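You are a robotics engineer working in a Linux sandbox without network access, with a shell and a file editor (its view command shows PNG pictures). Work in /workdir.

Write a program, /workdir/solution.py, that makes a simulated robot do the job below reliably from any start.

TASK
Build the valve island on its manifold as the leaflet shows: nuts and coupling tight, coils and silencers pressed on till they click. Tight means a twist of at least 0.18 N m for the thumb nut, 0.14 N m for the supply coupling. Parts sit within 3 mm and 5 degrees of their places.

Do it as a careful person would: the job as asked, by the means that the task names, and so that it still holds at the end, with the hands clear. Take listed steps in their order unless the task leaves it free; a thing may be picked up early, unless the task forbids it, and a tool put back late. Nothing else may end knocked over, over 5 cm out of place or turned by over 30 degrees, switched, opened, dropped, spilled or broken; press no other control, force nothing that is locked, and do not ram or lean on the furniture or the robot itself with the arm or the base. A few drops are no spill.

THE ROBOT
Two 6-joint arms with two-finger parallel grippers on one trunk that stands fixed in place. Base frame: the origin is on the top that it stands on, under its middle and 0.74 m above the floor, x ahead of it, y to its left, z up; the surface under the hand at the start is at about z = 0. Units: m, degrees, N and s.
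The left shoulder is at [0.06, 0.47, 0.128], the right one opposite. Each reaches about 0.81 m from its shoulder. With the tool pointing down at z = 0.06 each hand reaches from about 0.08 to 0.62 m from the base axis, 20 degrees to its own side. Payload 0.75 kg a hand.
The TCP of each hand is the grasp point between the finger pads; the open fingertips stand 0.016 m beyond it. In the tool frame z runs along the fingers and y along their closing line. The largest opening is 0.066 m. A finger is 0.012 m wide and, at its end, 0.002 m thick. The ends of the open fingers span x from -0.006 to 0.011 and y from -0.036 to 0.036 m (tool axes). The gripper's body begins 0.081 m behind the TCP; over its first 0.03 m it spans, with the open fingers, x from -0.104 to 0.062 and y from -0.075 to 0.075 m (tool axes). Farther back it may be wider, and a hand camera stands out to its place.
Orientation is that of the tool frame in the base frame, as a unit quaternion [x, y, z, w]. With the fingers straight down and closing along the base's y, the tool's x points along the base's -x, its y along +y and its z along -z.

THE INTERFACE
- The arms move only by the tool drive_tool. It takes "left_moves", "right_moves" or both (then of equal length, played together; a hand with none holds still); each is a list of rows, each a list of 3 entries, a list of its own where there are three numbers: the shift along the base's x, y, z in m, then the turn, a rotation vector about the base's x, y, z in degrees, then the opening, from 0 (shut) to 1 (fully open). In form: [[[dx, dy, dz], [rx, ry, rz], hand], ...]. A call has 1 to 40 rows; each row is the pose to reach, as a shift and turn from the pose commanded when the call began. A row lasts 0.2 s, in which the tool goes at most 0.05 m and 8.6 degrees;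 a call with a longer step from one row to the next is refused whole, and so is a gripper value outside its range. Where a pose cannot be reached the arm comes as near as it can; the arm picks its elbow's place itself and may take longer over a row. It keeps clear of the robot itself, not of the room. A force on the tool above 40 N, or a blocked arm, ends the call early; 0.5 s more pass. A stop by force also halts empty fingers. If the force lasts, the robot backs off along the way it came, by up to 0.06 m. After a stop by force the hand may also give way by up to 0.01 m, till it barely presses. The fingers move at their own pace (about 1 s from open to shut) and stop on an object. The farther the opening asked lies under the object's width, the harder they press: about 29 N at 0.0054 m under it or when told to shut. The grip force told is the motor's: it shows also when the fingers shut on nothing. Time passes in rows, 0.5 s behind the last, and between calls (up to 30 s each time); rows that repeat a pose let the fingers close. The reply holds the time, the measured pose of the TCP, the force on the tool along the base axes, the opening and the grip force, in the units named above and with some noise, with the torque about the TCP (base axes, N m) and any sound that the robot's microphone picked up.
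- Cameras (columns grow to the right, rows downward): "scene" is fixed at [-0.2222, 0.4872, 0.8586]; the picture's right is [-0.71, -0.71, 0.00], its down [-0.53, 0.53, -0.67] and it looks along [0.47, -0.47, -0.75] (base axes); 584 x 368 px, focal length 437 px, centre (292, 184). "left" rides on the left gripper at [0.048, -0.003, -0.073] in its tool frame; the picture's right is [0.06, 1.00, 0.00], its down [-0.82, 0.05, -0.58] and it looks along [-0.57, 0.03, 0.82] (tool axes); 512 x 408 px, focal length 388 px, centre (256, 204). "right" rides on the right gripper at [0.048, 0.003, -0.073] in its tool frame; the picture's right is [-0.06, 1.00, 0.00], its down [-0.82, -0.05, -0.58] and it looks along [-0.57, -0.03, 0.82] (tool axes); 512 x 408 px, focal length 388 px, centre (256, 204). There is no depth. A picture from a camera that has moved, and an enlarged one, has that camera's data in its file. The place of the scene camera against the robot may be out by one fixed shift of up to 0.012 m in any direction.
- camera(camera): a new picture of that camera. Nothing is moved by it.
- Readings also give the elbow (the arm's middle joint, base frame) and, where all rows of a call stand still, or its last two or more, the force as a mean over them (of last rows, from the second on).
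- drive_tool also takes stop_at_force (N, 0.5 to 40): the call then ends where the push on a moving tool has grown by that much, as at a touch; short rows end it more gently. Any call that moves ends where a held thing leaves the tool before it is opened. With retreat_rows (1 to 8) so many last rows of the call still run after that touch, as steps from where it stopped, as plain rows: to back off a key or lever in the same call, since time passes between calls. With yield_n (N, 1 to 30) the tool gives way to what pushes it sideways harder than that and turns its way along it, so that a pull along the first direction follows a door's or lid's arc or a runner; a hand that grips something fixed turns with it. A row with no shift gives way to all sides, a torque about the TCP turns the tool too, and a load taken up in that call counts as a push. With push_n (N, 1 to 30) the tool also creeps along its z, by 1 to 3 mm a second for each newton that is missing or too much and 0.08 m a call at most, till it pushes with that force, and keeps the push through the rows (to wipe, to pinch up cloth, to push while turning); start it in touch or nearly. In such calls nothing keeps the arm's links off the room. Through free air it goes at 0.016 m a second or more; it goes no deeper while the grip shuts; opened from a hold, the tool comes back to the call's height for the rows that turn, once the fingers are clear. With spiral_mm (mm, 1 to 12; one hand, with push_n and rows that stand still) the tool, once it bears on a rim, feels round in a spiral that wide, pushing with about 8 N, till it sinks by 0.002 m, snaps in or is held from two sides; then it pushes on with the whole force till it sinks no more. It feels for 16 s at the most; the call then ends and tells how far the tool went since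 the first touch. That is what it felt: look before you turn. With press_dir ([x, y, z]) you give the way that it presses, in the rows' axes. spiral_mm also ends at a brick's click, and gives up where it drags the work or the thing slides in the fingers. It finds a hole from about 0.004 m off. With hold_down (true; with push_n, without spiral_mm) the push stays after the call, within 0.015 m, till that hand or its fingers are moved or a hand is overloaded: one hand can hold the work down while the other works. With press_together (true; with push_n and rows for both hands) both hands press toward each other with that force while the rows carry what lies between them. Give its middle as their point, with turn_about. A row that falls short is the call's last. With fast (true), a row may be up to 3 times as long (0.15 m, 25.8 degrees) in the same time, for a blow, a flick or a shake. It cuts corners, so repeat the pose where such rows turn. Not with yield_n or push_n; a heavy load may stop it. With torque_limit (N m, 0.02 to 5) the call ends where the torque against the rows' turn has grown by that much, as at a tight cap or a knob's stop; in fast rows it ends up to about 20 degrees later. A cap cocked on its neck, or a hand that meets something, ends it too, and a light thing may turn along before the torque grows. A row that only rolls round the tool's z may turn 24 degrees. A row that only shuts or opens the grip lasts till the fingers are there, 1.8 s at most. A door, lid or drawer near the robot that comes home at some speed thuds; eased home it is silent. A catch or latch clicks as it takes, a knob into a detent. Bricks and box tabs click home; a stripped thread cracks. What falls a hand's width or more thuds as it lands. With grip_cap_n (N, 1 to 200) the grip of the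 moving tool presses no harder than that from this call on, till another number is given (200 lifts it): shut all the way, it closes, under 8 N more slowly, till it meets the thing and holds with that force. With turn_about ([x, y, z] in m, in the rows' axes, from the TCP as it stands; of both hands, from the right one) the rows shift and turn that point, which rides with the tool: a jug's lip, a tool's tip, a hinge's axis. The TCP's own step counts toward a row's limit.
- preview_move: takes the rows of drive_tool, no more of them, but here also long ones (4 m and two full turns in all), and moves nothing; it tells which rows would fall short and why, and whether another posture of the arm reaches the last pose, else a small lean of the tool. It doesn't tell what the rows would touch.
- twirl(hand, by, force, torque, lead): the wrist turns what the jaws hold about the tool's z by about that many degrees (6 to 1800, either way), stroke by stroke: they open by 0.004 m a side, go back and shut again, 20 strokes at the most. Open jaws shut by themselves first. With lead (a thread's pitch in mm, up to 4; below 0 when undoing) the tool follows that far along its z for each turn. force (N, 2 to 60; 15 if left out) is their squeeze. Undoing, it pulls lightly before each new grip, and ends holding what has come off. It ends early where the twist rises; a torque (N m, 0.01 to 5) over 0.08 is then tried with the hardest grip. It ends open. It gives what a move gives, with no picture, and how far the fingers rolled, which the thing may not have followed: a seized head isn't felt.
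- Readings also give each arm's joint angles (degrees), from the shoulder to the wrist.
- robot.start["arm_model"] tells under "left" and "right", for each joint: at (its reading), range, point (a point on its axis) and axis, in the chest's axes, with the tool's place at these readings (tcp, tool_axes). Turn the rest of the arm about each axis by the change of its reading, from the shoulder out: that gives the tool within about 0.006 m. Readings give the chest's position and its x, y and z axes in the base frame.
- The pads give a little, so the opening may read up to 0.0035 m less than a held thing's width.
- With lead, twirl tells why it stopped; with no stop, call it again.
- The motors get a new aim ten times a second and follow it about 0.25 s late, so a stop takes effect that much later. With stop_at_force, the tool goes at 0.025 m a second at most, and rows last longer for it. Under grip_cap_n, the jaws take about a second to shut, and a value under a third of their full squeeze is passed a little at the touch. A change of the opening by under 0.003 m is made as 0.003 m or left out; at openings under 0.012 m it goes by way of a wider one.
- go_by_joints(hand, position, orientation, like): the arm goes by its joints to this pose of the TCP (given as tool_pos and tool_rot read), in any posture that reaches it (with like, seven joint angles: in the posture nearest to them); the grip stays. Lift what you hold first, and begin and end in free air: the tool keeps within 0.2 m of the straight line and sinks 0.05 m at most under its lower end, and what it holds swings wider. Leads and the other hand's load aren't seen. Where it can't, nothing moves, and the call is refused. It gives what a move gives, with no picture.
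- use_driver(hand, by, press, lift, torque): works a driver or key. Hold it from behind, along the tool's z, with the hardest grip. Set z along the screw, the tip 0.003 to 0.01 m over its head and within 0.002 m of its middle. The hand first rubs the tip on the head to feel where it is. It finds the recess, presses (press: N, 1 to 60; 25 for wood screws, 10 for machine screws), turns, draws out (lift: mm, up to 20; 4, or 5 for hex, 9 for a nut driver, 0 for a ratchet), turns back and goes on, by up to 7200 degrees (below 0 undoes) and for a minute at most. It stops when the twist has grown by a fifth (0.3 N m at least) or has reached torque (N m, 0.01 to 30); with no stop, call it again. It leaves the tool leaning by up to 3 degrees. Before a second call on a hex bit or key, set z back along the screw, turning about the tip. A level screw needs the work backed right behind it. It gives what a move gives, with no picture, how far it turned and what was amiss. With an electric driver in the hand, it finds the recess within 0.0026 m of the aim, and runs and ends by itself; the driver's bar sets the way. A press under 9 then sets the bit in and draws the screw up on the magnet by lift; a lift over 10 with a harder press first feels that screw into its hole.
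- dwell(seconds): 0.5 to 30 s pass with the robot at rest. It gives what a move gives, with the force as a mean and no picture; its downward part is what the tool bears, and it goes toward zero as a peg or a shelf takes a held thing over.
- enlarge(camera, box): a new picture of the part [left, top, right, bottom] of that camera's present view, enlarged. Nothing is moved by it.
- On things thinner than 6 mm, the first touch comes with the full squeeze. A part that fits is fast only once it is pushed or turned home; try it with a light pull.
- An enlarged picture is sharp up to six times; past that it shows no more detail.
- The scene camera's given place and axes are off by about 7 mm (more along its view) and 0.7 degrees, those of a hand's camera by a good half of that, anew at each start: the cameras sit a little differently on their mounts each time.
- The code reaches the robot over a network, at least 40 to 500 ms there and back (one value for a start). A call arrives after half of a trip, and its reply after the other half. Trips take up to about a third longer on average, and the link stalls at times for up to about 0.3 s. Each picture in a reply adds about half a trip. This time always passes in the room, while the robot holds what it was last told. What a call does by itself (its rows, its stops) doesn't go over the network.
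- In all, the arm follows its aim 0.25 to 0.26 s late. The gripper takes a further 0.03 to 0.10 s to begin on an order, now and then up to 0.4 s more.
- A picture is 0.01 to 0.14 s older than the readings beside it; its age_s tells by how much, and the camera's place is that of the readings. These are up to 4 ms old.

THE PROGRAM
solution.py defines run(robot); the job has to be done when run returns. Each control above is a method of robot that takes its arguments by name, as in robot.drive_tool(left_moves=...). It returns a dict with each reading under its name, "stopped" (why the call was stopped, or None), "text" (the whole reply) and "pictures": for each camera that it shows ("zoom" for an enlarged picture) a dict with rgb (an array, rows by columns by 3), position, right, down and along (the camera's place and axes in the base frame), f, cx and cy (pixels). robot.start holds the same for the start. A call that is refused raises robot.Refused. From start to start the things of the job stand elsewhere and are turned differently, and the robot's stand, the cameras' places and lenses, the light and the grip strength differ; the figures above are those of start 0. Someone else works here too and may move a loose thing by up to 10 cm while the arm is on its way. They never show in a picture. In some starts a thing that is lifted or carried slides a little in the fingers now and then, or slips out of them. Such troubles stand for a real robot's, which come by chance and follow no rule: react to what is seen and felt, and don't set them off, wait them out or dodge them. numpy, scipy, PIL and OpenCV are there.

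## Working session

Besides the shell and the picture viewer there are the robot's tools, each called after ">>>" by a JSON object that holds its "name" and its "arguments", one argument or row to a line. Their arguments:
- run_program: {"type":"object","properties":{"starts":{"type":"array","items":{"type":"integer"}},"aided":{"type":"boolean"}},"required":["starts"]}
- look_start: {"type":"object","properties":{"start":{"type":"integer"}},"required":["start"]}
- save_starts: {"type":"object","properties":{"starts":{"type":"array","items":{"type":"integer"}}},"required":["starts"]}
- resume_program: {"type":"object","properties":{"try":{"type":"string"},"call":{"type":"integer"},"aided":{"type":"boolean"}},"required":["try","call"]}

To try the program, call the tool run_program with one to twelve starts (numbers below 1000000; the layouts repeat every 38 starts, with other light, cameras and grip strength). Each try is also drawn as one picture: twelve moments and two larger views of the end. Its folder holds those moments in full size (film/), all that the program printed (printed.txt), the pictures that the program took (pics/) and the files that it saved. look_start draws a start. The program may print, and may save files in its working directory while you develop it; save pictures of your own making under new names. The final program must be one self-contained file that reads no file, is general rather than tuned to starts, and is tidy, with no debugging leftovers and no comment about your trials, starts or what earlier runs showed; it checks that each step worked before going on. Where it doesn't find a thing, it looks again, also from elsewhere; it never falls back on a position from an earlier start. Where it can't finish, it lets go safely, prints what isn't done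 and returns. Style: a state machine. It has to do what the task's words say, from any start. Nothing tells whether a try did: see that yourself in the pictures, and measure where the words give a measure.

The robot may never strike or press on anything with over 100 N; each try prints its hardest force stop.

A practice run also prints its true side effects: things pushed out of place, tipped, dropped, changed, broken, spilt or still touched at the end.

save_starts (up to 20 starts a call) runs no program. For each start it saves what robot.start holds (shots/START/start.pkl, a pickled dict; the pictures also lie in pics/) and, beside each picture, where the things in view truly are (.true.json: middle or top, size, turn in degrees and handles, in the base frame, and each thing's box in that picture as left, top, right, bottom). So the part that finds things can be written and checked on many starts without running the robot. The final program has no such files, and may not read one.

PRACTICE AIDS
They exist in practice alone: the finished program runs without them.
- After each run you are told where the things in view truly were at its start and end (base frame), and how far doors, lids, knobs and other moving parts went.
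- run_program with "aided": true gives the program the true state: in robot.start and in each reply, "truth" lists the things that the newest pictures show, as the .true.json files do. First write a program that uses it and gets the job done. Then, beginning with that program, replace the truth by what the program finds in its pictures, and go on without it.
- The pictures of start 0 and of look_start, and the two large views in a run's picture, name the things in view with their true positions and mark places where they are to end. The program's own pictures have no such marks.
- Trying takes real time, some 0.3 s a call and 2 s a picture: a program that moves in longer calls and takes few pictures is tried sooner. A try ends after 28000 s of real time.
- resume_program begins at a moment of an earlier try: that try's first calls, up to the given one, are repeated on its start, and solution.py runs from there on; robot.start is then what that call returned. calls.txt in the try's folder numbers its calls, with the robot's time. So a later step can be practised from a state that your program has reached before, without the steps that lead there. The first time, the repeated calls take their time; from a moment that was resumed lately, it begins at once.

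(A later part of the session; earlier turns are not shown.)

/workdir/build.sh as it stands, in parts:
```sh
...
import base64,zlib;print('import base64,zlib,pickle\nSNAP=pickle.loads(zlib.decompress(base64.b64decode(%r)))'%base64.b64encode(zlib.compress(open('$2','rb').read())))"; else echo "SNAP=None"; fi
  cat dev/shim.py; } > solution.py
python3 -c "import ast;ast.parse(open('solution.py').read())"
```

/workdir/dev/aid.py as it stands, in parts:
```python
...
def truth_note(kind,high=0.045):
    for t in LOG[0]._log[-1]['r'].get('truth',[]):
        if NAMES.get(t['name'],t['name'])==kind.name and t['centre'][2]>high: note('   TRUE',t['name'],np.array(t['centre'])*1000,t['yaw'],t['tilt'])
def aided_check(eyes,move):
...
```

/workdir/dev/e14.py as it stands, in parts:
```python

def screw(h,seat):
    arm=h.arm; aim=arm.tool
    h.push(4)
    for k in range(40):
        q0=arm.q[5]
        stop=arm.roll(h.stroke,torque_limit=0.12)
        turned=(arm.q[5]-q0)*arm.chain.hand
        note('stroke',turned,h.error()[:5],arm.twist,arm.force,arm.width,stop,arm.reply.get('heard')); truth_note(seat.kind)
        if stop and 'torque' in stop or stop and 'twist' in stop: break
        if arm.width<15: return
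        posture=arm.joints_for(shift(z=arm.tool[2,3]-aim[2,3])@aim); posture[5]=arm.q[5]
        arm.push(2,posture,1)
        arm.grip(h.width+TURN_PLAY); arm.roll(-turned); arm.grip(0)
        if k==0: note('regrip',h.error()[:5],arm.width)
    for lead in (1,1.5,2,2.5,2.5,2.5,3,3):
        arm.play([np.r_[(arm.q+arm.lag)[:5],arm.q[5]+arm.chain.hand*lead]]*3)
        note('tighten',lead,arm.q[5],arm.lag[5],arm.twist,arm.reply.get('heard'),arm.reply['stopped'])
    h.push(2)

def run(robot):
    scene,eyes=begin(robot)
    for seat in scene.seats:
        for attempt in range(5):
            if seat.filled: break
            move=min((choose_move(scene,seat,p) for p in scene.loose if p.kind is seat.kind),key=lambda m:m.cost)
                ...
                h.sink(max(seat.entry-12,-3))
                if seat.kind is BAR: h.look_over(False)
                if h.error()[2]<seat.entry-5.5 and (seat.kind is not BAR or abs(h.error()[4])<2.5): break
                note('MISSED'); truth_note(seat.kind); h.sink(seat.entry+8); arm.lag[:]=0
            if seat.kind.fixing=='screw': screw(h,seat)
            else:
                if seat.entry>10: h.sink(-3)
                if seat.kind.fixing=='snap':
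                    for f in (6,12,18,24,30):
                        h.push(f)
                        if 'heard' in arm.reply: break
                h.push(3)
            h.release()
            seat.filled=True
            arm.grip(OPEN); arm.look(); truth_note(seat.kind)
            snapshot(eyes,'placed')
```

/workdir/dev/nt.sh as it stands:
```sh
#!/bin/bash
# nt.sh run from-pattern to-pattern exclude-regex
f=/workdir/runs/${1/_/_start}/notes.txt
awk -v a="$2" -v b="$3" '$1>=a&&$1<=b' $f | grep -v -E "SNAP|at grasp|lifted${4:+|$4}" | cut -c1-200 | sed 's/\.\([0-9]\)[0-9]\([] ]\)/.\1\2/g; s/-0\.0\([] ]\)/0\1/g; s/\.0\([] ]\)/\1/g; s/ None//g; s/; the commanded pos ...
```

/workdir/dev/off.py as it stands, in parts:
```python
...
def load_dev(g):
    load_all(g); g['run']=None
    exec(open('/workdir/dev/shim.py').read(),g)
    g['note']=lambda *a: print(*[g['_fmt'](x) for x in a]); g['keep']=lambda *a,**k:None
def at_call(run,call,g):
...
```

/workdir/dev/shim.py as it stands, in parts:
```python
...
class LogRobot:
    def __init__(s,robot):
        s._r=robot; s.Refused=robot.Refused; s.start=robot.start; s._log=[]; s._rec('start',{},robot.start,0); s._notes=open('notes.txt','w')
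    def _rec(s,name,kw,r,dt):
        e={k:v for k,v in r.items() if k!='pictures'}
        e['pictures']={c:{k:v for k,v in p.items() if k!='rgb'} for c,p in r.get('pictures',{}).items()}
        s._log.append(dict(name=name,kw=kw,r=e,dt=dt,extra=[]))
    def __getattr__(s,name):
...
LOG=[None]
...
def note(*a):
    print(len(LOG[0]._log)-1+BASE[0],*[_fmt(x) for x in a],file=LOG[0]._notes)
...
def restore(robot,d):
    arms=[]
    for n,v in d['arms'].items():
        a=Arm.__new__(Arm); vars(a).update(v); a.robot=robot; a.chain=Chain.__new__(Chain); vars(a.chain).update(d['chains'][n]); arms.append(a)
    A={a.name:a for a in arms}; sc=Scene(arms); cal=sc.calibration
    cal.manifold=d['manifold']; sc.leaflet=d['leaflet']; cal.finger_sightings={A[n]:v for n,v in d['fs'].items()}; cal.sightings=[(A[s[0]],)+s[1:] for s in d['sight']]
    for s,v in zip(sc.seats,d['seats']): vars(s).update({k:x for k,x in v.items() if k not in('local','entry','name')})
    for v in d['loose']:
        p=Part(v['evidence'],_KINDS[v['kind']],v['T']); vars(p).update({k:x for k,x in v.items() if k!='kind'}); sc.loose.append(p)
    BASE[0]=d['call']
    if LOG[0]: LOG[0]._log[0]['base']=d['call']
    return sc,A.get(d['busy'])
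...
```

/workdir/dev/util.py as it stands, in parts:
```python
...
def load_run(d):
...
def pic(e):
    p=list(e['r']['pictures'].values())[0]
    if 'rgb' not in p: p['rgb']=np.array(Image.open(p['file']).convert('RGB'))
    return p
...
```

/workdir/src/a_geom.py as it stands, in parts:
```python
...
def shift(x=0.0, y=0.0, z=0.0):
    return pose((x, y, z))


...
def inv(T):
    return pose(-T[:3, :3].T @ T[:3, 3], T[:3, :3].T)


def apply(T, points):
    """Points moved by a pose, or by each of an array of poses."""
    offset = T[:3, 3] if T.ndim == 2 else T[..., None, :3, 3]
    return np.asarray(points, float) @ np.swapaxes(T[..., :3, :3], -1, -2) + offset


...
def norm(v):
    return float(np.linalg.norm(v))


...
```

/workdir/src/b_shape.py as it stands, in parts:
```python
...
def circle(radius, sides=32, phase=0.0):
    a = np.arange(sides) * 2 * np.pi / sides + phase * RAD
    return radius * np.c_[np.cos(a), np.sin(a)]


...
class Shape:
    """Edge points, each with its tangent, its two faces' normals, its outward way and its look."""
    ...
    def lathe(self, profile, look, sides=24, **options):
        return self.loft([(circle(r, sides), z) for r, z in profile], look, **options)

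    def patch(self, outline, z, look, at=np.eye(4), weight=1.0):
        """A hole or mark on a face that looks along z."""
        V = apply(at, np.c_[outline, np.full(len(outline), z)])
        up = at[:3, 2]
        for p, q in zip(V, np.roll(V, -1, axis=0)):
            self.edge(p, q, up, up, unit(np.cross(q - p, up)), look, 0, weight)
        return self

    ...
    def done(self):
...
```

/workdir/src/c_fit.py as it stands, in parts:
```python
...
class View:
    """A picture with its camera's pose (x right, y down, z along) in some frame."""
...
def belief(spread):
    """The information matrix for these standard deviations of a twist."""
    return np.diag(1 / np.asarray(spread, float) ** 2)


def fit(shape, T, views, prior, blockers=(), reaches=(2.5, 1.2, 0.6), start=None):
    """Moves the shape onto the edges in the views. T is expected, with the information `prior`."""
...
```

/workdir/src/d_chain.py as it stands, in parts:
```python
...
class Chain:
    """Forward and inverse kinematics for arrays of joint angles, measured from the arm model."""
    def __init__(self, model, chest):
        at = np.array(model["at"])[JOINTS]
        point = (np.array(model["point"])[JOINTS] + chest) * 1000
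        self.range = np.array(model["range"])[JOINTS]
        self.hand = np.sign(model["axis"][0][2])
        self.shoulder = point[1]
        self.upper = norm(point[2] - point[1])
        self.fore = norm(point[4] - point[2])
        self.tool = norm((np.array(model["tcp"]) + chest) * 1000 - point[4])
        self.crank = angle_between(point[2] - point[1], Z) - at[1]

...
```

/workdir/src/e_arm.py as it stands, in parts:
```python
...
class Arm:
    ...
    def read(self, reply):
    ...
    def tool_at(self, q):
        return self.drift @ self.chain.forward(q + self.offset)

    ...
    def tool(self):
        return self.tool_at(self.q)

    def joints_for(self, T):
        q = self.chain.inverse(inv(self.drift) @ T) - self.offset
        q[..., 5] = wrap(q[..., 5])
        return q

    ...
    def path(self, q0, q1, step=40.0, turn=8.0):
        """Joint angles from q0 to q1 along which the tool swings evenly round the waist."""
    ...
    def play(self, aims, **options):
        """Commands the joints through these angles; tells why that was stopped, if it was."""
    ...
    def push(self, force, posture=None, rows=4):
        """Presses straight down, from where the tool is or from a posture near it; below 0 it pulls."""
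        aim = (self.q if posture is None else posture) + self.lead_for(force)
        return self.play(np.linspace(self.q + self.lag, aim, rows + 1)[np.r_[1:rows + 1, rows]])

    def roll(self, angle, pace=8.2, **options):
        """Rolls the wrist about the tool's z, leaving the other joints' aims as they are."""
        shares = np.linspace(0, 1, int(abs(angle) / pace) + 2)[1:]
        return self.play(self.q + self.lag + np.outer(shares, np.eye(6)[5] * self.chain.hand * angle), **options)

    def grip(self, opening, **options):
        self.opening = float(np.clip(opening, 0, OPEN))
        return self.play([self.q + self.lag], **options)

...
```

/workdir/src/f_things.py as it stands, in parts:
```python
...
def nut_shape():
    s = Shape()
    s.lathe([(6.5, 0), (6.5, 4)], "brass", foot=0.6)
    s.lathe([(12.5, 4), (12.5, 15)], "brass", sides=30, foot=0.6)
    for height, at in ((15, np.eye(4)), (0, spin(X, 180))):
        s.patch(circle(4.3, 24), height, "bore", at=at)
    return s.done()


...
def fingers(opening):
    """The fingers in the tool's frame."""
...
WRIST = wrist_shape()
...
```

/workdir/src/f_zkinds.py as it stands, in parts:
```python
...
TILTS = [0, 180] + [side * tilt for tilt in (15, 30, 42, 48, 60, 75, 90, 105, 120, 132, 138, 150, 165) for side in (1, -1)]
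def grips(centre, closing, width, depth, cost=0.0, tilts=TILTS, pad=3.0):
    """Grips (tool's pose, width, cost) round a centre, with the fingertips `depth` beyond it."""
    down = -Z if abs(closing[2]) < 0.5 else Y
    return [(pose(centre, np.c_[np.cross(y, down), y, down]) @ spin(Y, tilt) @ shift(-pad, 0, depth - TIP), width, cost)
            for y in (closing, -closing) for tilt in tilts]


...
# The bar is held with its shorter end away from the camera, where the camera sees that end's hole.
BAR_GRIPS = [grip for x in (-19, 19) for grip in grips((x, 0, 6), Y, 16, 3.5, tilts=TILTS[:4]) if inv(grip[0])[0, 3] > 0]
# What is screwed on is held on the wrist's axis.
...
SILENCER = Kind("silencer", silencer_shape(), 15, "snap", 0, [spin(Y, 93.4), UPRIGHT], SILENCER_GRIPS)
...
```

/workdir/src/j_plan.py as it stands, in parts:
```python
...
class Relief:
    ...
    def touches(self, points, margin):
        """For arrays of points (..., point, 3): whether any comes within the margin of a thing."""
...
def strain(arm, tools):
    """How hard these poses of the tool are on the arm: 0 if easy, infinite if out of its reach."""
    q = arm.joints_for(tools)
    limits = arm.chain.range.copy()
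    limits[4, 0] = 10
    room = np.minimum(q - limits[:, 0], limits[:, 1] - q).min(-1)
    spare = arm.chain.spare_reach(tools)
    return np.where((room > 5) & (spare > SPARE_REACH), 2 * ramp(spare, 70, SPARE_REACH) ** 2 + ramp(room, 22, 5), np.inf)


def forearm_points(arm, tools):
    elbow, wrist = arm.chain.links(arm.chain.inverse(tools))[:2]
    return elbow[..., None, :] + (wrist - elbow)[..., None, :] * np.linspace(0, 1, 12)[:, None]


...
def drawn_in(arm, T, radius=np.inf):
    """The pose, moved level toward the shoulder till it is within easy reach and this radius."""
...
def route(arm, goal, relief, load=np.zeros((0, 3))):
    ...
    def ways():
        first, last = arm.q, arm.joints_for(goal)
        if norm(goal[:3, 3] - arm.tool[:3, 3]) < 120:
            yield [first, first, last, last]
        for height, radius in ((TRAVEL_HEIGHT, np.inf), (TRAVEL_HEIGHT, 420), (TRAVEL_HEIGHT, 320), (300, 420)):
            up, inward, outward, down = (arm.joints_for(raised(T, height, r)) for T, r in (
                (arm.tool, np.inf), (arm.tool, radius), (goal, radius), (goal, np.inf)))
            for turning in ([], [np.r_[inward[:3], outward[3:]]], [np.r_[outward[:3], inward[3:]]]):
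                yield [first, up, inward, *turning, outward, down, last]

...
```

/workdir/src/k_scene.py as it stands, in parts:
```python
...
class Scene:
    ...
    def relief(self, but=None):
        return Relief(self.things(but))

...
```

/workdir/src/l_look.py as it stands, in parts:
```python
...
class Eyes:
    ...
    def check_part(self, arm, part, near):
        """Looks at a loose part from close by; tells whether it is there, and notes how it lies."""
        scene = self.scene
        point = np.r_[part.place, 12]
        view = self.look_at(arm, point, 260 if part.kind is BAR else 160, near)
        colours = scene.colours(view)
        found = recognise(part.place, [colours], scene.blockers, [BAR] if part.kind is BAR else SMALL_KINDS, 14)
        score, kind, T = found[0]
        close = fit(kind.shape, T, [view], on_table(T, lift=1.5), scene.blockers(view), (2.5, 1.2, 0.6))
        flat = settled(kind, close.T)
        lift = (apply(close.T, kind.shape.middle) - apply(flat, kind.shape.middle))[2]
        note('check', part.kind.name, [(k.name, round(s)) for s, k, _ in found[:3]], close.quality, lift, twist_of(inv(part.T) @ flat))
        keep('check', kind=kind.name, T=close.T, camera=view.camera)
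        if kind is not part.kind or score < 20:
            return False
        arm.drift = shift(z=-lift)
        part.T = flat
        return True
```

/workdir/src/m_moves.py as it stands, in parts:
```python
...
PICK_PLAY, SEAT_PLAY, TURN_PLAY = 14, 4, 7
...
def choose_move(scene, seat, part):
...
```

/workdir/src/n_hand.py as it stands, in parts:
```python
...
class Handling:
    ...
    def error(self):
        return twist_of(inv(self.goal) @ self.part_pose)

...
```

View /workdir/dev/a.png

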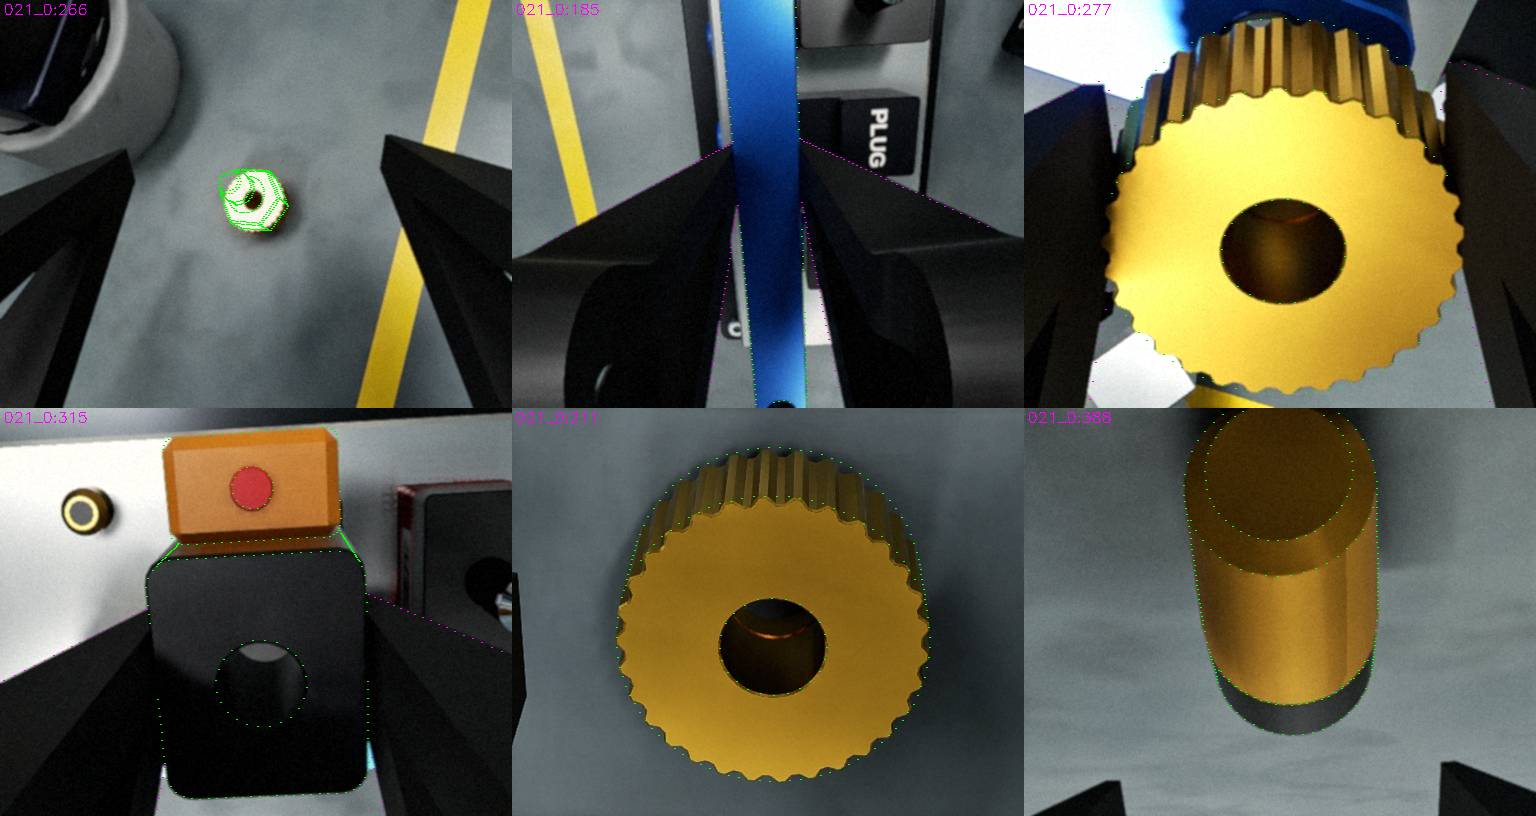

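```bash
cd /workdir; cat > dev/t25.py <<'E'
from off import *
load_dev(globals())
sc,L=at_call('021_0',391,globals())
arm=sc.arms[1]; seat=sc.seats[10]
p=min((p for p in sc.loose if p.kind is SILENCER),key=lambda p:norm(p.place-[431,-395]))
m=choose_move(sc,seat,p); sc.loose.remove(p)
g=SILENCER.grips[m.grip]; goal=drawn_in(arm,shift(z=30)@m.goal@g)
print(arm.q,arm.joints_for(goal),strain(arm,goal[None]),goal[:3,3],goal[:3,2],arm.tool[:3,2])
load=apply(inv(g),SILENCER.shape.probes); rel=sc.relief()
points=np.vstack([fingers(17).probes,load])
def raised(T,height,radius=np.inf): return drawn_in(arm,shift(z=max(0,height-apply(T,np.vstack([points,WRIST.probes]))[:,2].min()))@T,radius)
for h,r in((130,np.inf),(130,420),(130,320)):
    W=[arm.q]+[arm.joints_for(raised(T,h,rr)) for T,rr in((arm.tool,np.inf),(arm.tool,r),(goal,r),(goal,np.inf))]+[arm.joints_for(goal)]
    for a,b in zip(W,W[1:]):
        if np.abs(a-b).max()<.01: continue
        T=arm.tool_at(arm.path(a,b,8,2))
        print(h,r,np.round(b),np.round(T[-1,:3,3]),rel.touches(apply(T,points),1).sum(),rel.touches(apply(T,WRIST.probes),3).sum(),rel.touches(forearm_points(arm,T),45).sum(),np.isinf(strain(arm,T[3:-3])).sum(),len(T))
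E
cat > dev/t26.py <<'E'
from off import *
load_dev(globals())
L=load_run('/workdir/runs/021_start0'); b=L[0]['base']
def nut(r,bore,w,rim):
    s=Shape(); s.lathe([(6.5,0),(6.5,4)],"brass",foot=.6); s.lathe([(r,4),(r,15)],"brass",sides=30,foot=.6,rim=rim,crease=.3*rim)
    s.patch(circle(bore,24),15,"bore",weight=w); return s.done()
for args in((12.5,4.3,1,1),(12.75,4.5,3,1),(13,4.5,3,1),(12.8,4.5,3,0.01)):
    S=nut(*args); out=[]
    for c in (211,252,269,219,277,216,218,274,276):
        e=L[c-b]; x=dict(e['extra']); h=x.get('held') or x['hover']; v=View(pic(e),h['camera'])
        B=[(fingers(round(h['width'])),h['camera']@inv(h['mount']),0.8)]
        T0=h['T'].copy(); T0[:3,:3]=h['before'][:3,:3]
        f=fit(S,T0,[v],belief([10,10,10,.3,.3,1]),B,(1.5,.7,.4,.3))
        out.append(apply(inv(h['T'])@f.T,(0,0,15))[2])
    print(args,np.round(out,1))
E
cd dev; python3 t25.py; python3 t26.py; python3 acc.py 021_0 | grep -E "nut|silen|bar"
```

```text
[   3.31   46.68   68.08   15.5   115.12 -156.78] [ 71.94  19.49 109.78  54.66  37.08  87.12] [0.] [124.69  11.87  55.94] [-0.33  0.58 -0.74] [-0.74  0.27 -0.62]
130 inf [   3.   39.   61.   19.  129. -151.] [ 450. -395.  148.] 0 0 0 6 17
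130 inf [ 72.  10. 102.  39.  48. 108.] [125.  12. 156.] 0 0 0 12 111
130 inf [ 72.  19. 110.  55.  37.  87.] [125.  12.  56.] 0 0 0 0 16
130 420 [   3.   39.   61.   19.  129. -151.] [ 450. -395.  148.] 0 0 0 6 17
130 420 [   3.   16.  100.   15.  114. -157.] [ 331. -400.  148.] 0 0 0 6 19
130 420 [ 72.  10. 102.  39.  48. 108.] [125.  12. 156.] 0 0 0 0 112
130 420 [ 72.  19. 110.  55.  37.  87.] [125.  12.  56.] 0 0 0 0 16
130 320 [   3.   39.   61.   19.  129. -151.] [ 450. -395.  148.] 0 0 0 6 17
130 320 [   4.   -1.  124.   15.  108. -159.] [ 227. -404.  148.] 0 0 0 5 32
130 320 [ 72.  -3. 118.  42.  45. 104.] [100. -56. 156.] 0 0 0 0 112
130 320 [ 72.  10. 102.  39.  48. 108.] [125.  12. 156.] 0 0 0 0 13
130 320 [ 72.  19. 110.  55.  37.  87.] [125.  12.  56.] 0 0 0 0 16
(12.5, 4.3, 1, 1) [13.9 14.1 14.3 15.7 15.  14.3 14.2 14.5 14.2]
(12.75, 4.5, 3, 1) [11.3 11.4 12.1 12.6 13.  12.2 11.9 12.7 11.7]
(13, 4.5, 3, 1) [ 9.8 10.2 10.4 12.7 12.  10.9 10.6 11.4 10.8]
(12.8, 4.5, 3, 0.01) [ 9.3  9.6 10.8 13.8 12.7 11.3 10.4 11.1  9.7]
  157 check clamp bar [ 4.8 -7.3 -3.8] along view 5.8 view [ 0.6  0.  -0.8]
  161 hover clamp bar [ 1.  -6.9  4.1] along view -2.3 view [ 0.1 -0.2 -1. ]
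  174 check clamp bar [-0.5  0.4 -1.2] along view 1.0 view [-0.1 -0.4 -0.9]
  177 hover clamp bar [0.7 2.4 1. ] along view -1.1 view [ 0.1 -0.1 -1. ]
  182 held clamp bar [ 1.  -0.3  1.6] along view -1.5 view [ 0.1 -0.1 -1. ]
  184 held clamp bar [ 1.8 -0.6  0.2] along view 0.0 view [ 0.1 -0.1 -1. ]
  185 held clamp bar [ 1.8 -0.6  0.2] along view -0.0 view [ 0.1 -0.1 -1. ]
  190 held clamp bar [ 1.1 -0.7 -0.4] along view 0.6 view [ 0.1 -0.1 -1. ]
  193 held clamp bar [ 1.2 -0.1 -0.7] along view 0.8 view [ 0.1 -0.1 -1. ]
  194 held clamp bar [ 1.2 -0.1 -0.7] along view 0.8 view [ 0.1 -0.1 -1. ]
  198 held clamp bar [ 0.7  0.  -0.8] along view 0.9 view [ 0.1 -0.1 -1. ]
  208 check thumb nut [-2.3 -1.6  1. ] along view -2.1 view [ 0.6 -0.  -0.8]
  211 hover thumb nut [-3.  -1.7  3.1] along view -4.1 view [ 0.4  0.  -0.9]
  216 held thumb nut [0.1 0.8 2.4] along view -2.2 view [-0.5 -0.1 -0.9]
  218 held thumb nut [0.6 1.  2.1] along view -2.2 view [-0.4 -0.1 -0.9]
  219 held thumb nut [0.6 0.8 2.3] along view -2.4 view [-0.4 -0.1 -0.9]
  249 check thumb nut [-2.1 -0.7  0.8] along view -1.8 view [ 0.6  0.  -0.8]
  252 hover thumb nut [-3.  -0.6  2.9] along view -3.9 view [ 0.4  0.  -0.9]
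  269 hover thumb nut [-1.1 -1.4  3.7] along view -3.9 view [ 0.   0.4 -0.9]
  274 held thumb nut [-0.5  0.5  0.4] along view -0.7 view [ 0.2 -0.5 -0.8]
  276 held thumb nut [-0.1  1.  -0.1] along view -0.5 view [ 0.2 -0.5 -0.8]
  277 held thumb nut [-0.4  1.6  1.1] along view -1.9 view [ 0.2 -0.5 -0.8]
  385 check silencer [-1.6  0.6  0.4] along view 0.6 view [-0.6  0.  -0.8]
  388 hover silencer [-0.1 -0.4  3.3] along view -0.9 view [-0.3 -0.9 -0.4]
```

```bash
cd /workdir; python3 - <<'E'
s=open('src/f_things.py').read()
s=s.replace('''s.lathe([(12.5, 4), (12.5, 15)], "brass", sides=30, foot=0.6)''','''s.lathe([(12.7, 4), (12.7, 15)], "brass", sides=30, foot=0.6)''').replace('s.patch(circle(4.3, 24), height, "bore", at=at)','s.patch(circle(4.45, 24), height, "bore", at=at, weight=3)')
open('src/f_things.py','w').write(s)
s=open('src/j_plan.py').read()
s=s.replace('''    limits = arm.chain.range.copy()
    limits[4, 0] = 10
    room = np.minimum(q - limits[:, 0], limits[:, 1] - q).min(-1)
''','''    room = np.minimum(q - arm.chain.range[:, 0], arm.chain.range[:, 1] - q).min(-1)
''')
s=s.replace('''            up, inward, outward, down = (arm.joints_for(raised(T, height, r)) for T, r in (
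                (arm.tool, np.inf), (arm.tool, radius), (goal, radius), (goal, np.inf)))
''','''            stops = [raised(T, height, r) for T, r in ((arm.tool, np.inf), (arm.tool, radius), (goal, radius), (goal, np.inf))]
            up, inward, outward, down = np.clip(arm.joints_for(np.array(stops)), *(arm.chain.range + [9, -9]).T)
''')
open('src/j_plan.py','w').write(s)
s=open('src/d_chain.py').read()
s=s.replace('''        self.hand = np.sign''','''        self.range[4, 0] = 10    # the wrist stays bent down, clear of its straight posture
        self.hand = np.sign''')
open('src/d_chain.py','w').write(s)
s=open('src/l_look.py').read()
s=s.replace("        arm.drift = shift(z=-lift)\n","")
open('src/l_look.py','w').write(s)
s=open('src/f_zkinds.py').read()
s=s.replace("BAR_GRIPS = [grip for x in (-19, 19) for grip in grips((x, 0, 6), Y, 16, 3.5, tilts=TILTS[:4]) if inv(grip[0])[0, 3] > 0]","BAR_GRIPS = [grip for x in (-19, 19) for grip in grips((x, 0, 6), Y, 16, 3.5, tilts=[0, 180, 12, -12]) if inv(grip[0])[0, 3] > 0]")
open('src/f_zkinds.py','w').write(s)
s=open('dev/e14.py').read()
old=s[s.index('def screw'):s.index('def run')]
new='''def screw(h,seat):
    arm=h.arm; aim=arm.tool
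    h.push(4)
    def hold(force):
        posture=arm.joints_for(aim); posture[5]=arm.q[5]
        arm.push(force,posture,2)
    begin=arm.q[5]
    for k in range(45):
        q0=arm.q[5]; z0=arm.tool[2,3]
        stop=arm.roll(h.stroke,torque_limit=0.12)
        turned=(arm.q[5]-q0)*arm.chain.hand
        note('stroke',turned,h.error()[:5],arm.twist,arm.force,arm.width,stop,arm.reply.get('heard')); truth_note(seat.kind)
        aim=shift(z=max(arm.tool[2,3]-z0,-3))@aim
        hold(0.5)
        if stop: break
        if arm.width<15: return
        arm.grip(h.width+TURN_PLAY); arm.roll((begin-arm.q[5])*arm.chain.hand); arm.grip(0)
        if k<2: note('regrip',h.error()[:5],arm.width)
    for lead in (1,1.5,2,2,2,2,2,2,2.5,2.5,2.5,3,3,3):
        arm.play([np.r_[(arm.q+arm.lag)[:5],arm.q[5]+arm.chain.hand*lead]]*3)
        note('tighten',lead,arm.q[5],arm.lag[5],'%.2f'%arm.twist+'x',arm.reply.get('heard'),arm.reply['stopped']); truth_note(seat.kind)
    hold(0.5)

'''
s=s.replace(old,new).replace("                h.push(3)\n","                else: h.push(8)\n                h.push(0.5)\n")
s=s.replace("                        h.push(f)\n","                        h.push(f,posture)\n").replace("                    for f in (6,12,18,24,30):","                    posture=arm.q.copy()\n                    for f in (6,12,18,24,30):")
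open('dev/e14.py','w').write(s)
s=open('dev/aid.py').read()
s=s.replace("t['centre'][2]>high: note","t['centre'][2]>high and min(norm(np.array(t['centre'][:2])-LOG[0]._last[h][:2]) for h in LOG[0]._last)<0.06+(high==0): note")
open('dev/aid.py','w').write(s)
s=open('dev/shim.py').read()
s=s.replace("s._log=[];","s._log=[]; s._last={};").replace("        s._log.append(","        s._last.update({h:np.array(r[h+'_tool_pos']) for h in('left','right') if h+'_tool_pos' in r})\n        s._log.append(")
s=s.replace("a.chain=Chain.__new__(Chain); vars(a.chain).update(d['chains'][n]);","a.chain=Chain.__new__(Chain); vars(a.chain).update(d['chains'][n]); a.chain.range[4,0]=10;")
open('dev/shim.py','w').write(s)
E
./build.sh "dev/aid.py dev/e14.py" runs/021_start0/snap_205.pkl
```

```text
(no output)
```

>>> {"name": "resume_program", "arguments": {
  "try": "021_start0",
  "call": 205,
  "aided": true
}}

```text
start 0: the program ran to its end; ended at 1255 s after 325 calls; force stops 0; side effects: none; picture: runs/022_start0/film.png
truly, at the start (base frame, m): silver air valve middle [0.202, 0.279, 0.03], turned 173.0 degrees; red air valve middle [0.282, 0.197, 0.03], turned 130.0 degrees; silver air valve middle [0.132, -0.086, 0.03], turned -121.0 degrees; blanking block middle [0.432, 0.22, 0.015], turned -137.0 degrees; clamp bar middle [0.301, 0.395, 0.005], turned -156.0 degrees; thumb nut middle [0.458, 0.155, 0.008], turned -27.0 degrees; thumb nut middle [0.423, 0.052, 0.008], turned -139.0 degrees; solenoid coil middle [0.404, -0.064, 0.014], turned -114.0 degrees; solenoid coil middle [0.443, -0.256, 0.014], turned -73.0 degrees; solenoid coil middle [0.387, -0.316, 0.014], turned -163.0 degrees; exhaust silencer middle [0.431, -0.395, 0.009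], turned -20.0 degrees; exhaust silencer middle [0.235, -0.524, 0.009], turned -95.0 degrees; supply coupling middle [0.185, -0.179, 0.012], turned -45.0 degrees; leaflet middle [0.593, -0.107, 0.133], turned -86.0 degrees
truly, at the end (base frame, m): silver air valve middle [0.295, -0.127, 0.074], turned -90.0 degrees; red air valve middle [0.295, -0.051, 0.074], turned -90.0 degrees; silver air valve middle [0.295, -0.013, 0.074], turned -90.0 degrees; blanking block middle [0.295, -0.089, 0.059], turned -90.0 degrees; clamp bar middle [0.276, -0.07, 0.074], turned -90.0 degrees; thumb nut middle [0.277, 0.028, 0.083], turned -59.0 degrees; thumb nut middle [-0.071, -0.113, 0.013], turned -27.0 degrees; solenoid coil middle [0.312, -0.127, 0.092], turned -91.0 degrees; solenoid coil middle [0.313, -0.051, 0.092], turned -90.0 degrees; solenoid coil middle [0.313, -0.013, 0.092], turned -90.0 degrees; exhaust silencer middle [0.32, -0.168, 0.064], turned -104.0 degrees; exhaust silencer middle [0.32, 0.028, 0.064], turned 53.0 degrees; supply coupling middle [0.169, -0.073, 0.02], turned -119.0 degrees
Traceback (most recent call last):
  File "solution.py", line 1947, in run
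    try: _run(r)
         ~~~~^^^
  File "solution.py", line 1868, in run
    if move.relay: h.set_down(); truth_note(seat.kind,0); snapshot(eyes,'relayed'); continue
                   ~~~~~~~~~~^^
  File "solution.py", line 1781, in set_down
    self.carry(30)
    ~~~~~~~~~~^^^^
  File "solution.py", line 1691, in carry
    self.eyes.travel(self.arm, [drawn_in(self.arm, self.tool_for(shift(z=height) @ self.goal))], load=load)
    ~~~~~~~~~~~~~~~~^^^^^^^^^^^^^^^^^^^^^^^^^^^^^^^^^^^^^^^^^^^^^^^^^^^^^^^^^^^^^^^^^^^^^^^^^^^^^^^^^^^^^^^
  File "solution.py", line 1432, in travel
    raise Trouble(f"the {arm.name} arm was stopped: {stop}")
<run_path>.Trouble: the right arm was stopped: stopped in row 27 (right hand): the held thing left the tool; the commanded pose is now the measured one
```

```bash
cd /workdir; dev/nt.sh 022_0 205 345 "island|nudged|check|error" | awk '/coil on/{exit}1' | awk '/TRUE/{printf " T%s %s %s %s %s", $5,$6,$7,$8,$9; next}{printf "\n%s",$0}'; echo; dev/nt.sh 022_0 420 999 "island|nudged|error|TRUE sol|coil"
```

```text
 T[458 155 8] -27 0 T[423 52 8] -139 0
208 MOVE thumb nut 1 left 0 0 False [285.6 29.7 76]
211 hover thumb nut 95.4 0.8 0.7 3.1 [-0.1 0.3 0 0 0 -30.9]
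213 gripped 24.8 25.4 28.7 [-0.7 -1.1 0.5 0.4 -0.1 -0.1]
214 strokes -166 166 300
216 held 0.8 0.8 85.4 [-0.1 -1.2 -2.2 0.1 0 0] [0 -1.4 -2.6 0.2 0 0.3]
218 held 0.8 0.8 86.5 [0 -1 -2 0.3 0 0] [0 -1.2 -2.4 0.5 -0.1 0.4]
219 held 0.6 0.6 143.4 [0 -0.2 -0.7 0.5 -0.3 0.1] [0 -0.4 -0.9 0.1 -0.6 1.2]
221 dipped [-0.8 0 9.9 -0.1 -0.8 0.1] [1 -0.1 1.9]
222 pushed 4 [-0.8 0 10 -0.1 -0.7 0.1] [1.8 -2.1 8.7]
223 stroke 299.3 [-0.8 0 8.8 -0.5 0.1] 0 [3.2 -6.4 12.8] 24.7 T[277 28 90] -113 0
227 regrip [-0.8 -0.9 5.9 -0.4 -1.1] 24.70
228 stroke 299.1 [-0.8 -0.1 5.4 -0.8 0] 0 [2.8 -6 2.5] 24.3 T[277 28 89] -47 0
232 regrip [-0.8 0 4.5 -0.5 -1] 24.30
233 stroke 299.6 [-0.8 0 3.9 -0.7 0] 0 [1.1 -2.7 0.2] 24.3 T[277 28 88] 14 0
238 stroke 299.2 [-1 0.1 3.7 -0.7 0] 0 [1.6 -4.2 0] 24.3 T[277 28 87] 74 0
243 stroke 299 [-0.7 -0.1 1.4 -0.8 0] 0 [2.6 -5 0.2] 24.3 T[277 28 86] 135 0
248 stroke 299.1 [-0.3 -0.3 0.4 -1.1 0.2] 0 [0.7 -2.3 0.5] 24.5 T[277 28 85] -165 0
253 stroke 299.2 [-0.6 -0.1 -0.5 -1.1 0.2] 0 [4.2 -8.1 0.9] 24.3 T[277 28 84] -106 0
258 stroke 299.2 [-0.7 0.1 -0.1 -0.9 0] -0.1 [2.1 -4.4 0.1] 24.3 T[277 28 83] -45 0
263 stroke 4.8 [-0.5 -0.2 -0.8 -0.6 -1.2] 0.1 [-0.1 1.2 1.2] 24.5 stopped in row 3 (left hand): the torque grew by the amount asked T[277 28 83] -50 0
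265 tighten 1 146 -1 0.04x T[277 28 83] -50 0
266 tighten 1.5 145.9 -1.4 -0.06x T[277 28 83] -50 0
267 tighten 2 145.3 -1.3 -0.12x T[277 28 83] -50 0
268 tighten 2 144.6 -1.2 -0.05x T[277 28 83] -51 0
269 tighten 2 144.3 -1.7 -0.08x T[277 28 83] -51 0
270 tighten 2 143.7 -1.3 -0.11x T[277 28 83] -52 0
271 tighten 2 143 -1.2 -0.09x T[277 28 83] -52 0
272 tighten 2 142.3 -1.3 -0.10x T[277 28 83] -53 0
273 tighten 2.5 141.2 -1.3 -0.06x T[277 28 83] -54 0
274 tighten 2.5 140.3 -1.6 -0.11x T[277 28 83] -55 0
275 tighten 2.5 139.3 -1.5 -0.11x T[277 28 83] -56 0
276 tighten 3 138 -1.7 -0.09x T[277 28 83] -57 0
277 tighten 3 136.8 -1.8 -0.11x T[277 28 83] -59 0
278 tighten 3 135.4 -1.5 -0.10x T[277 28 83] -60 0
280 released 29.4 [-0.8 -0.3 1.3 -0.4 -1.5 -13.3] T[277 28 83] -59 0 T[277 28 83] -59 0 T[423 52 8] -139 0
286 MOVE thumb nut 2 left 0 3.6 True [120 -40 0]
290 hover thumb nut 95 0.8 0.7 2.3 [0.1 0.2 0 0 0 -8.7]
294 gripped 24.8 25.4 29.1 [-0.3 1.6 -2.7 -0.2 -0.2 0]
297 held 0.8 0.8 82.6 [0 0 -1.6 0 -0.1 -0.1] [0 -0.1 -1.7 0 -0.2 -0.3]
299 sunk -5 [1 -0.3 -0.2 -0.1 0.1 0.1] [-0.5 6.4 -0.9]
300 released 28.9 [1.2 -1 -0.4 -0.3 0.1 0.2] T[277 28 83] -59 0 T[111 -39 8] -93 0 T[277 28 83] -59 0 T[111 -39 8] -93 0
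305 MOVE thumb nut 2 right 2 0 False [285.7 -166.2 76]
308 hover thumb nut 86.1 0.8 0.7 2 [0.5 0.3 0 0 0 4.2]
310 gripped 24.5 25.4 29.2 [-0.7 0.7 0.3 0 0 0.3]
311 strokes -166 166 300
314 held 0.8 0.8 85.5 [0.3 -0.7 -2.5 0 0 0] [0.4 -1 -2.8 -0.2 0 0.1]
316 held 0.8 0.8 84.4 [0.3 -0.7 -2.7 0.3 0.1 0] [0.4 -0.8 -3 0.6 0.2 0]
317 held 0.7 0.7 141 [0 0 -1.1 0 0 0.6] [0 0 -1.1 -0.1 -0.2 -0.5]
322 dipped [0 0.6 9.1 0 -1.6 1.1] [-1.1 -3 1.7]
323 pushed 4 [0 0.7 9.1 0 -1.6 1.1] [1.2 2.2 12.1]
324 stroke 299.9 [-1.6 -2.4 8.6 -1 -1.3] 0 [2 5.5 13.1] 24.3 T[272 -167 94] -143 3
328 regrip [1.2 0.5 7.9 0 -1.9] 0.00
329 stroke 299.4 [0.4 -0.2 7.8 -1 -1.7] 0 [0 0.9 0.6] 0
331 released 29.1 [0.2 -0.7 7.6 -1.1 -1.6 61.3] T[404 -64 14] -114 0 T[443 -256 14] -73 0 T[387 -316 14] -163 0
422 check silencer ((silencer 76) (thumb nut 6) (supply coupling 3)) 0.8 -0.5 [0.2 9.6 -3.3 0.3 0 0]
422    TRUE exhaust silencer [431 -395 9] -20 94
422    TRUE exhaust silencer [235 -524 9] -95 94
422 MOVE silencer 1 right 218 7 True [120 20 0]
425 hover silencer 51.6 0.8 0.7 3.2 [0 -2.2 0.3 0.1 0 0]
427 gripped 17.3 18 29.1 [0.4 -1.2 -1.2 -0.1 0 0]
430 held 0.7 0.8 42.2 [0.2 0.1 0 0.4 -0.3 0] [0.2 0.2 0.1 0.5 -0.5 0]
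432 sunk -5 [0.4 -1.1 -3.6 0.1 -0.2 -0.2] [0.2 -1.2 0.7]
433 released 22.3 [1.5 -1.4 -2.7 -0.1 -0.5 0]
435    TRUE exhaust silencer [111 18 20] -61 0
438    TRUE exhaust silencer [111 18 20] -61 0
438 MOVE silencer 1 left 16 0 False [328.6 29.8 44]
441 hover silencer 56.3 0.8 0.7 1 [0.7 0 0 0 0 1.1]
445 gripped 16.7 17.4 28.5 [1.6 0.2 0.8 -0.1 -0.1 0.2]
448 held 0.7 0.7 47.1 [0.5 -0.2 -0.8 0.2 -0.1 0] [0.7 -0.2 -1.2 0.4 0.1 0]
450 held 0.6 0.6 37.6 [0.5 -0.1 -0.7 0.3 -0.1 0] [0.6 -0.1 -1.4 0.6 0.3 0]
451 held 0.7 0.7 111.6 [0.2 0 0 0.4 0 0.1] [0.2 0 0 0.5 0.1 0.5]
452 dipped [1.2 -0.8 3.9 -0.1 -1.3 0.4] [-1 0.9 -0.9]
453 sunk -2 [0.7 -1 2 -0.3 -1.2 0.3] [-1.2 3.5 3.8]
454 pushed 6 [0.9 -1.1 2 -0.5 -1.2 0.2] [0.9 -0.6 11.7]
455 pushed 12 [1.5 -1.1 1.9 -0.5 -1.3 0.2] [0.7 -0.8 15.9]
456 pushed 18 [1.4 -0.7 1 -0.6 -1.4 0.3] [3.5 -6.2 20.7] snap
457 pushed 0.5 [1.3 -0.7 0.9 -0.7 -1.4 0] [-1 2.2 0.2]
458 released 21.6 [1.3 -1.4 0.9 -0.9 -1.4 0]
462    TRUE exhaust silencer [320 28 64] 53 0
465 check silencer ((silencer 78) (thumb nut 7) (supply coupling 5)) 0.7 0 [-0.4 6.5 7.7 0.7 0 0]
465    TRUE exhaust silencer [431 -395 9] -20 94
465    TRUE exhaust silencer [320 28 64] 53 0
465 MOVE silencer 2 right 218 7.2 True [120 20 0]
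468 hover silencer 54.8 0.8 0.8 3.5 [0 -1.9 -0.4 0 0 0]
471 gripped 17.3 18 29.3 [0.4 -0.7 -0.6 0 0.1 0]
475 held 0.7 0.8 42.7 [0.2 0 0.3 0 -0.1 0] [0.2 0 0.5 0 -0.3 0]
477 sunk -5 [1.2 -3.1 -3.6 0.1 0 -0.4] [-1.1 0.5 2.3]
478 released 22.4 [1.6 -2.4 -3.4 -0.2 -0.1 0.2]
480    TRUE exhaust silencer [113 20 20] -60 0
480    TRUE exhaust silencer [320 28 64] 53 0
482 check silencer ((silencer 53) (thumb nut 9) (supply coupling -9)) 0.8 -1.2 [0.1 0 0 0 0 -104.6]
482    TRUE exhaust silencer [113 20 20] -60 0
482    TRUE exhaust silencer [320 28 64] 53 0
482 MOVE silencer 2 right 8 0 False [328.7 -166.2 44]
485 hover silencer 56.5 0.8 0.8 0.5 [0.2 -0.5 0 0 0 -1.2]
488 gripped 16.3 17.4 28.4 [0.3 -0.9 -0.3 0.1 0 0]
491 held 0.7 0.7 52.5 [-0.1 0 -4.4 -0.5 -0.1 0] [0 -0.2 -5.3 -0.1 0 0]
493 held 0.7 0.7 52.4 [0 0 -4.4 -0.5 -0.2 0] [0 -0.3 -5.3 -0.1 0 0]
494 held 0.7 0.7 122.3 [-0.1 0 -4.2 -0.2 0 0.1] [-0.1 0 -4.4 -0.2 0.1 0.7]
502 dipped [-0.7 -0.6 8 0.8 1.4 0.1] [0.8 0 6.5]
503 sunk -2 [-0.5 1.3 5 1.7 1.2 0.4] [0.5 0.4 3]
503 MISSED
503    TRUE exhaust silencer [320 -169 71] -104 2
504 sunk 18 [0.4 2.4 18.1 1.6 1.1 0.5] [1.6 1.7 0.8]
506 held 0.6 0.7 51.3 [-0.6 0.8 -2.9 0 0.2 0] [-0.5 0.4 -4.7 1.4 1.3 0]
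507 held 0.7 0.7 117.4 [-0.7 0.7 -3.6 1.1 1.2 0.1] [-0.7 0.6 -4 1.4 1.4 -0.5]
511 dipped [0.1 -1 6.9 -2.1 0.6 0.7] [0.5 0.4 0.6]
512 sunk -2 [0 0 1.5 -1.7 0.6 0.6] [0.6 -0.1 8.6]
513 pushed 6 [0 0 1.5 -1.7 0.6 0.6] [1 0.7 12.8]
514 pushed 12 [-0.5 0.1 0.5 -1.6 0.6 0.6] [3.9 4.3 20.4] snap
515 pushed 0.5 [-0.7 0.3 0.4 -1.6 0.7 0.6] [-0.7 0.6 -2.2]
516 released 20.9 [-0.8 0.1 0.4 -1.6 0.7 0.6]
520    TRUE exhaust silencer [320 -168 64] -104 0
523 check supply coupling ((silencer 31) (supply coupling 19) (thumb nut 8)) 0.3 -1.3 [9 12.5 20.6 109.3 -26.9 -16.4]
523 CHECK FAILED ([182 -181])
523    TRUE supply coupling [182 -181 11] -51 107
523 MOVE supply coupling right 227 8.4 True [120 -40 0]
526 hover supply coupling 18.2 0.5 0.3 -4.4 [2.1 3.7 -7.8 0.9 -0.5 0]
528 gripped 25.5 27 29.3 [1.8 -1.3 -1 0.5 -0.1 0.1]
```

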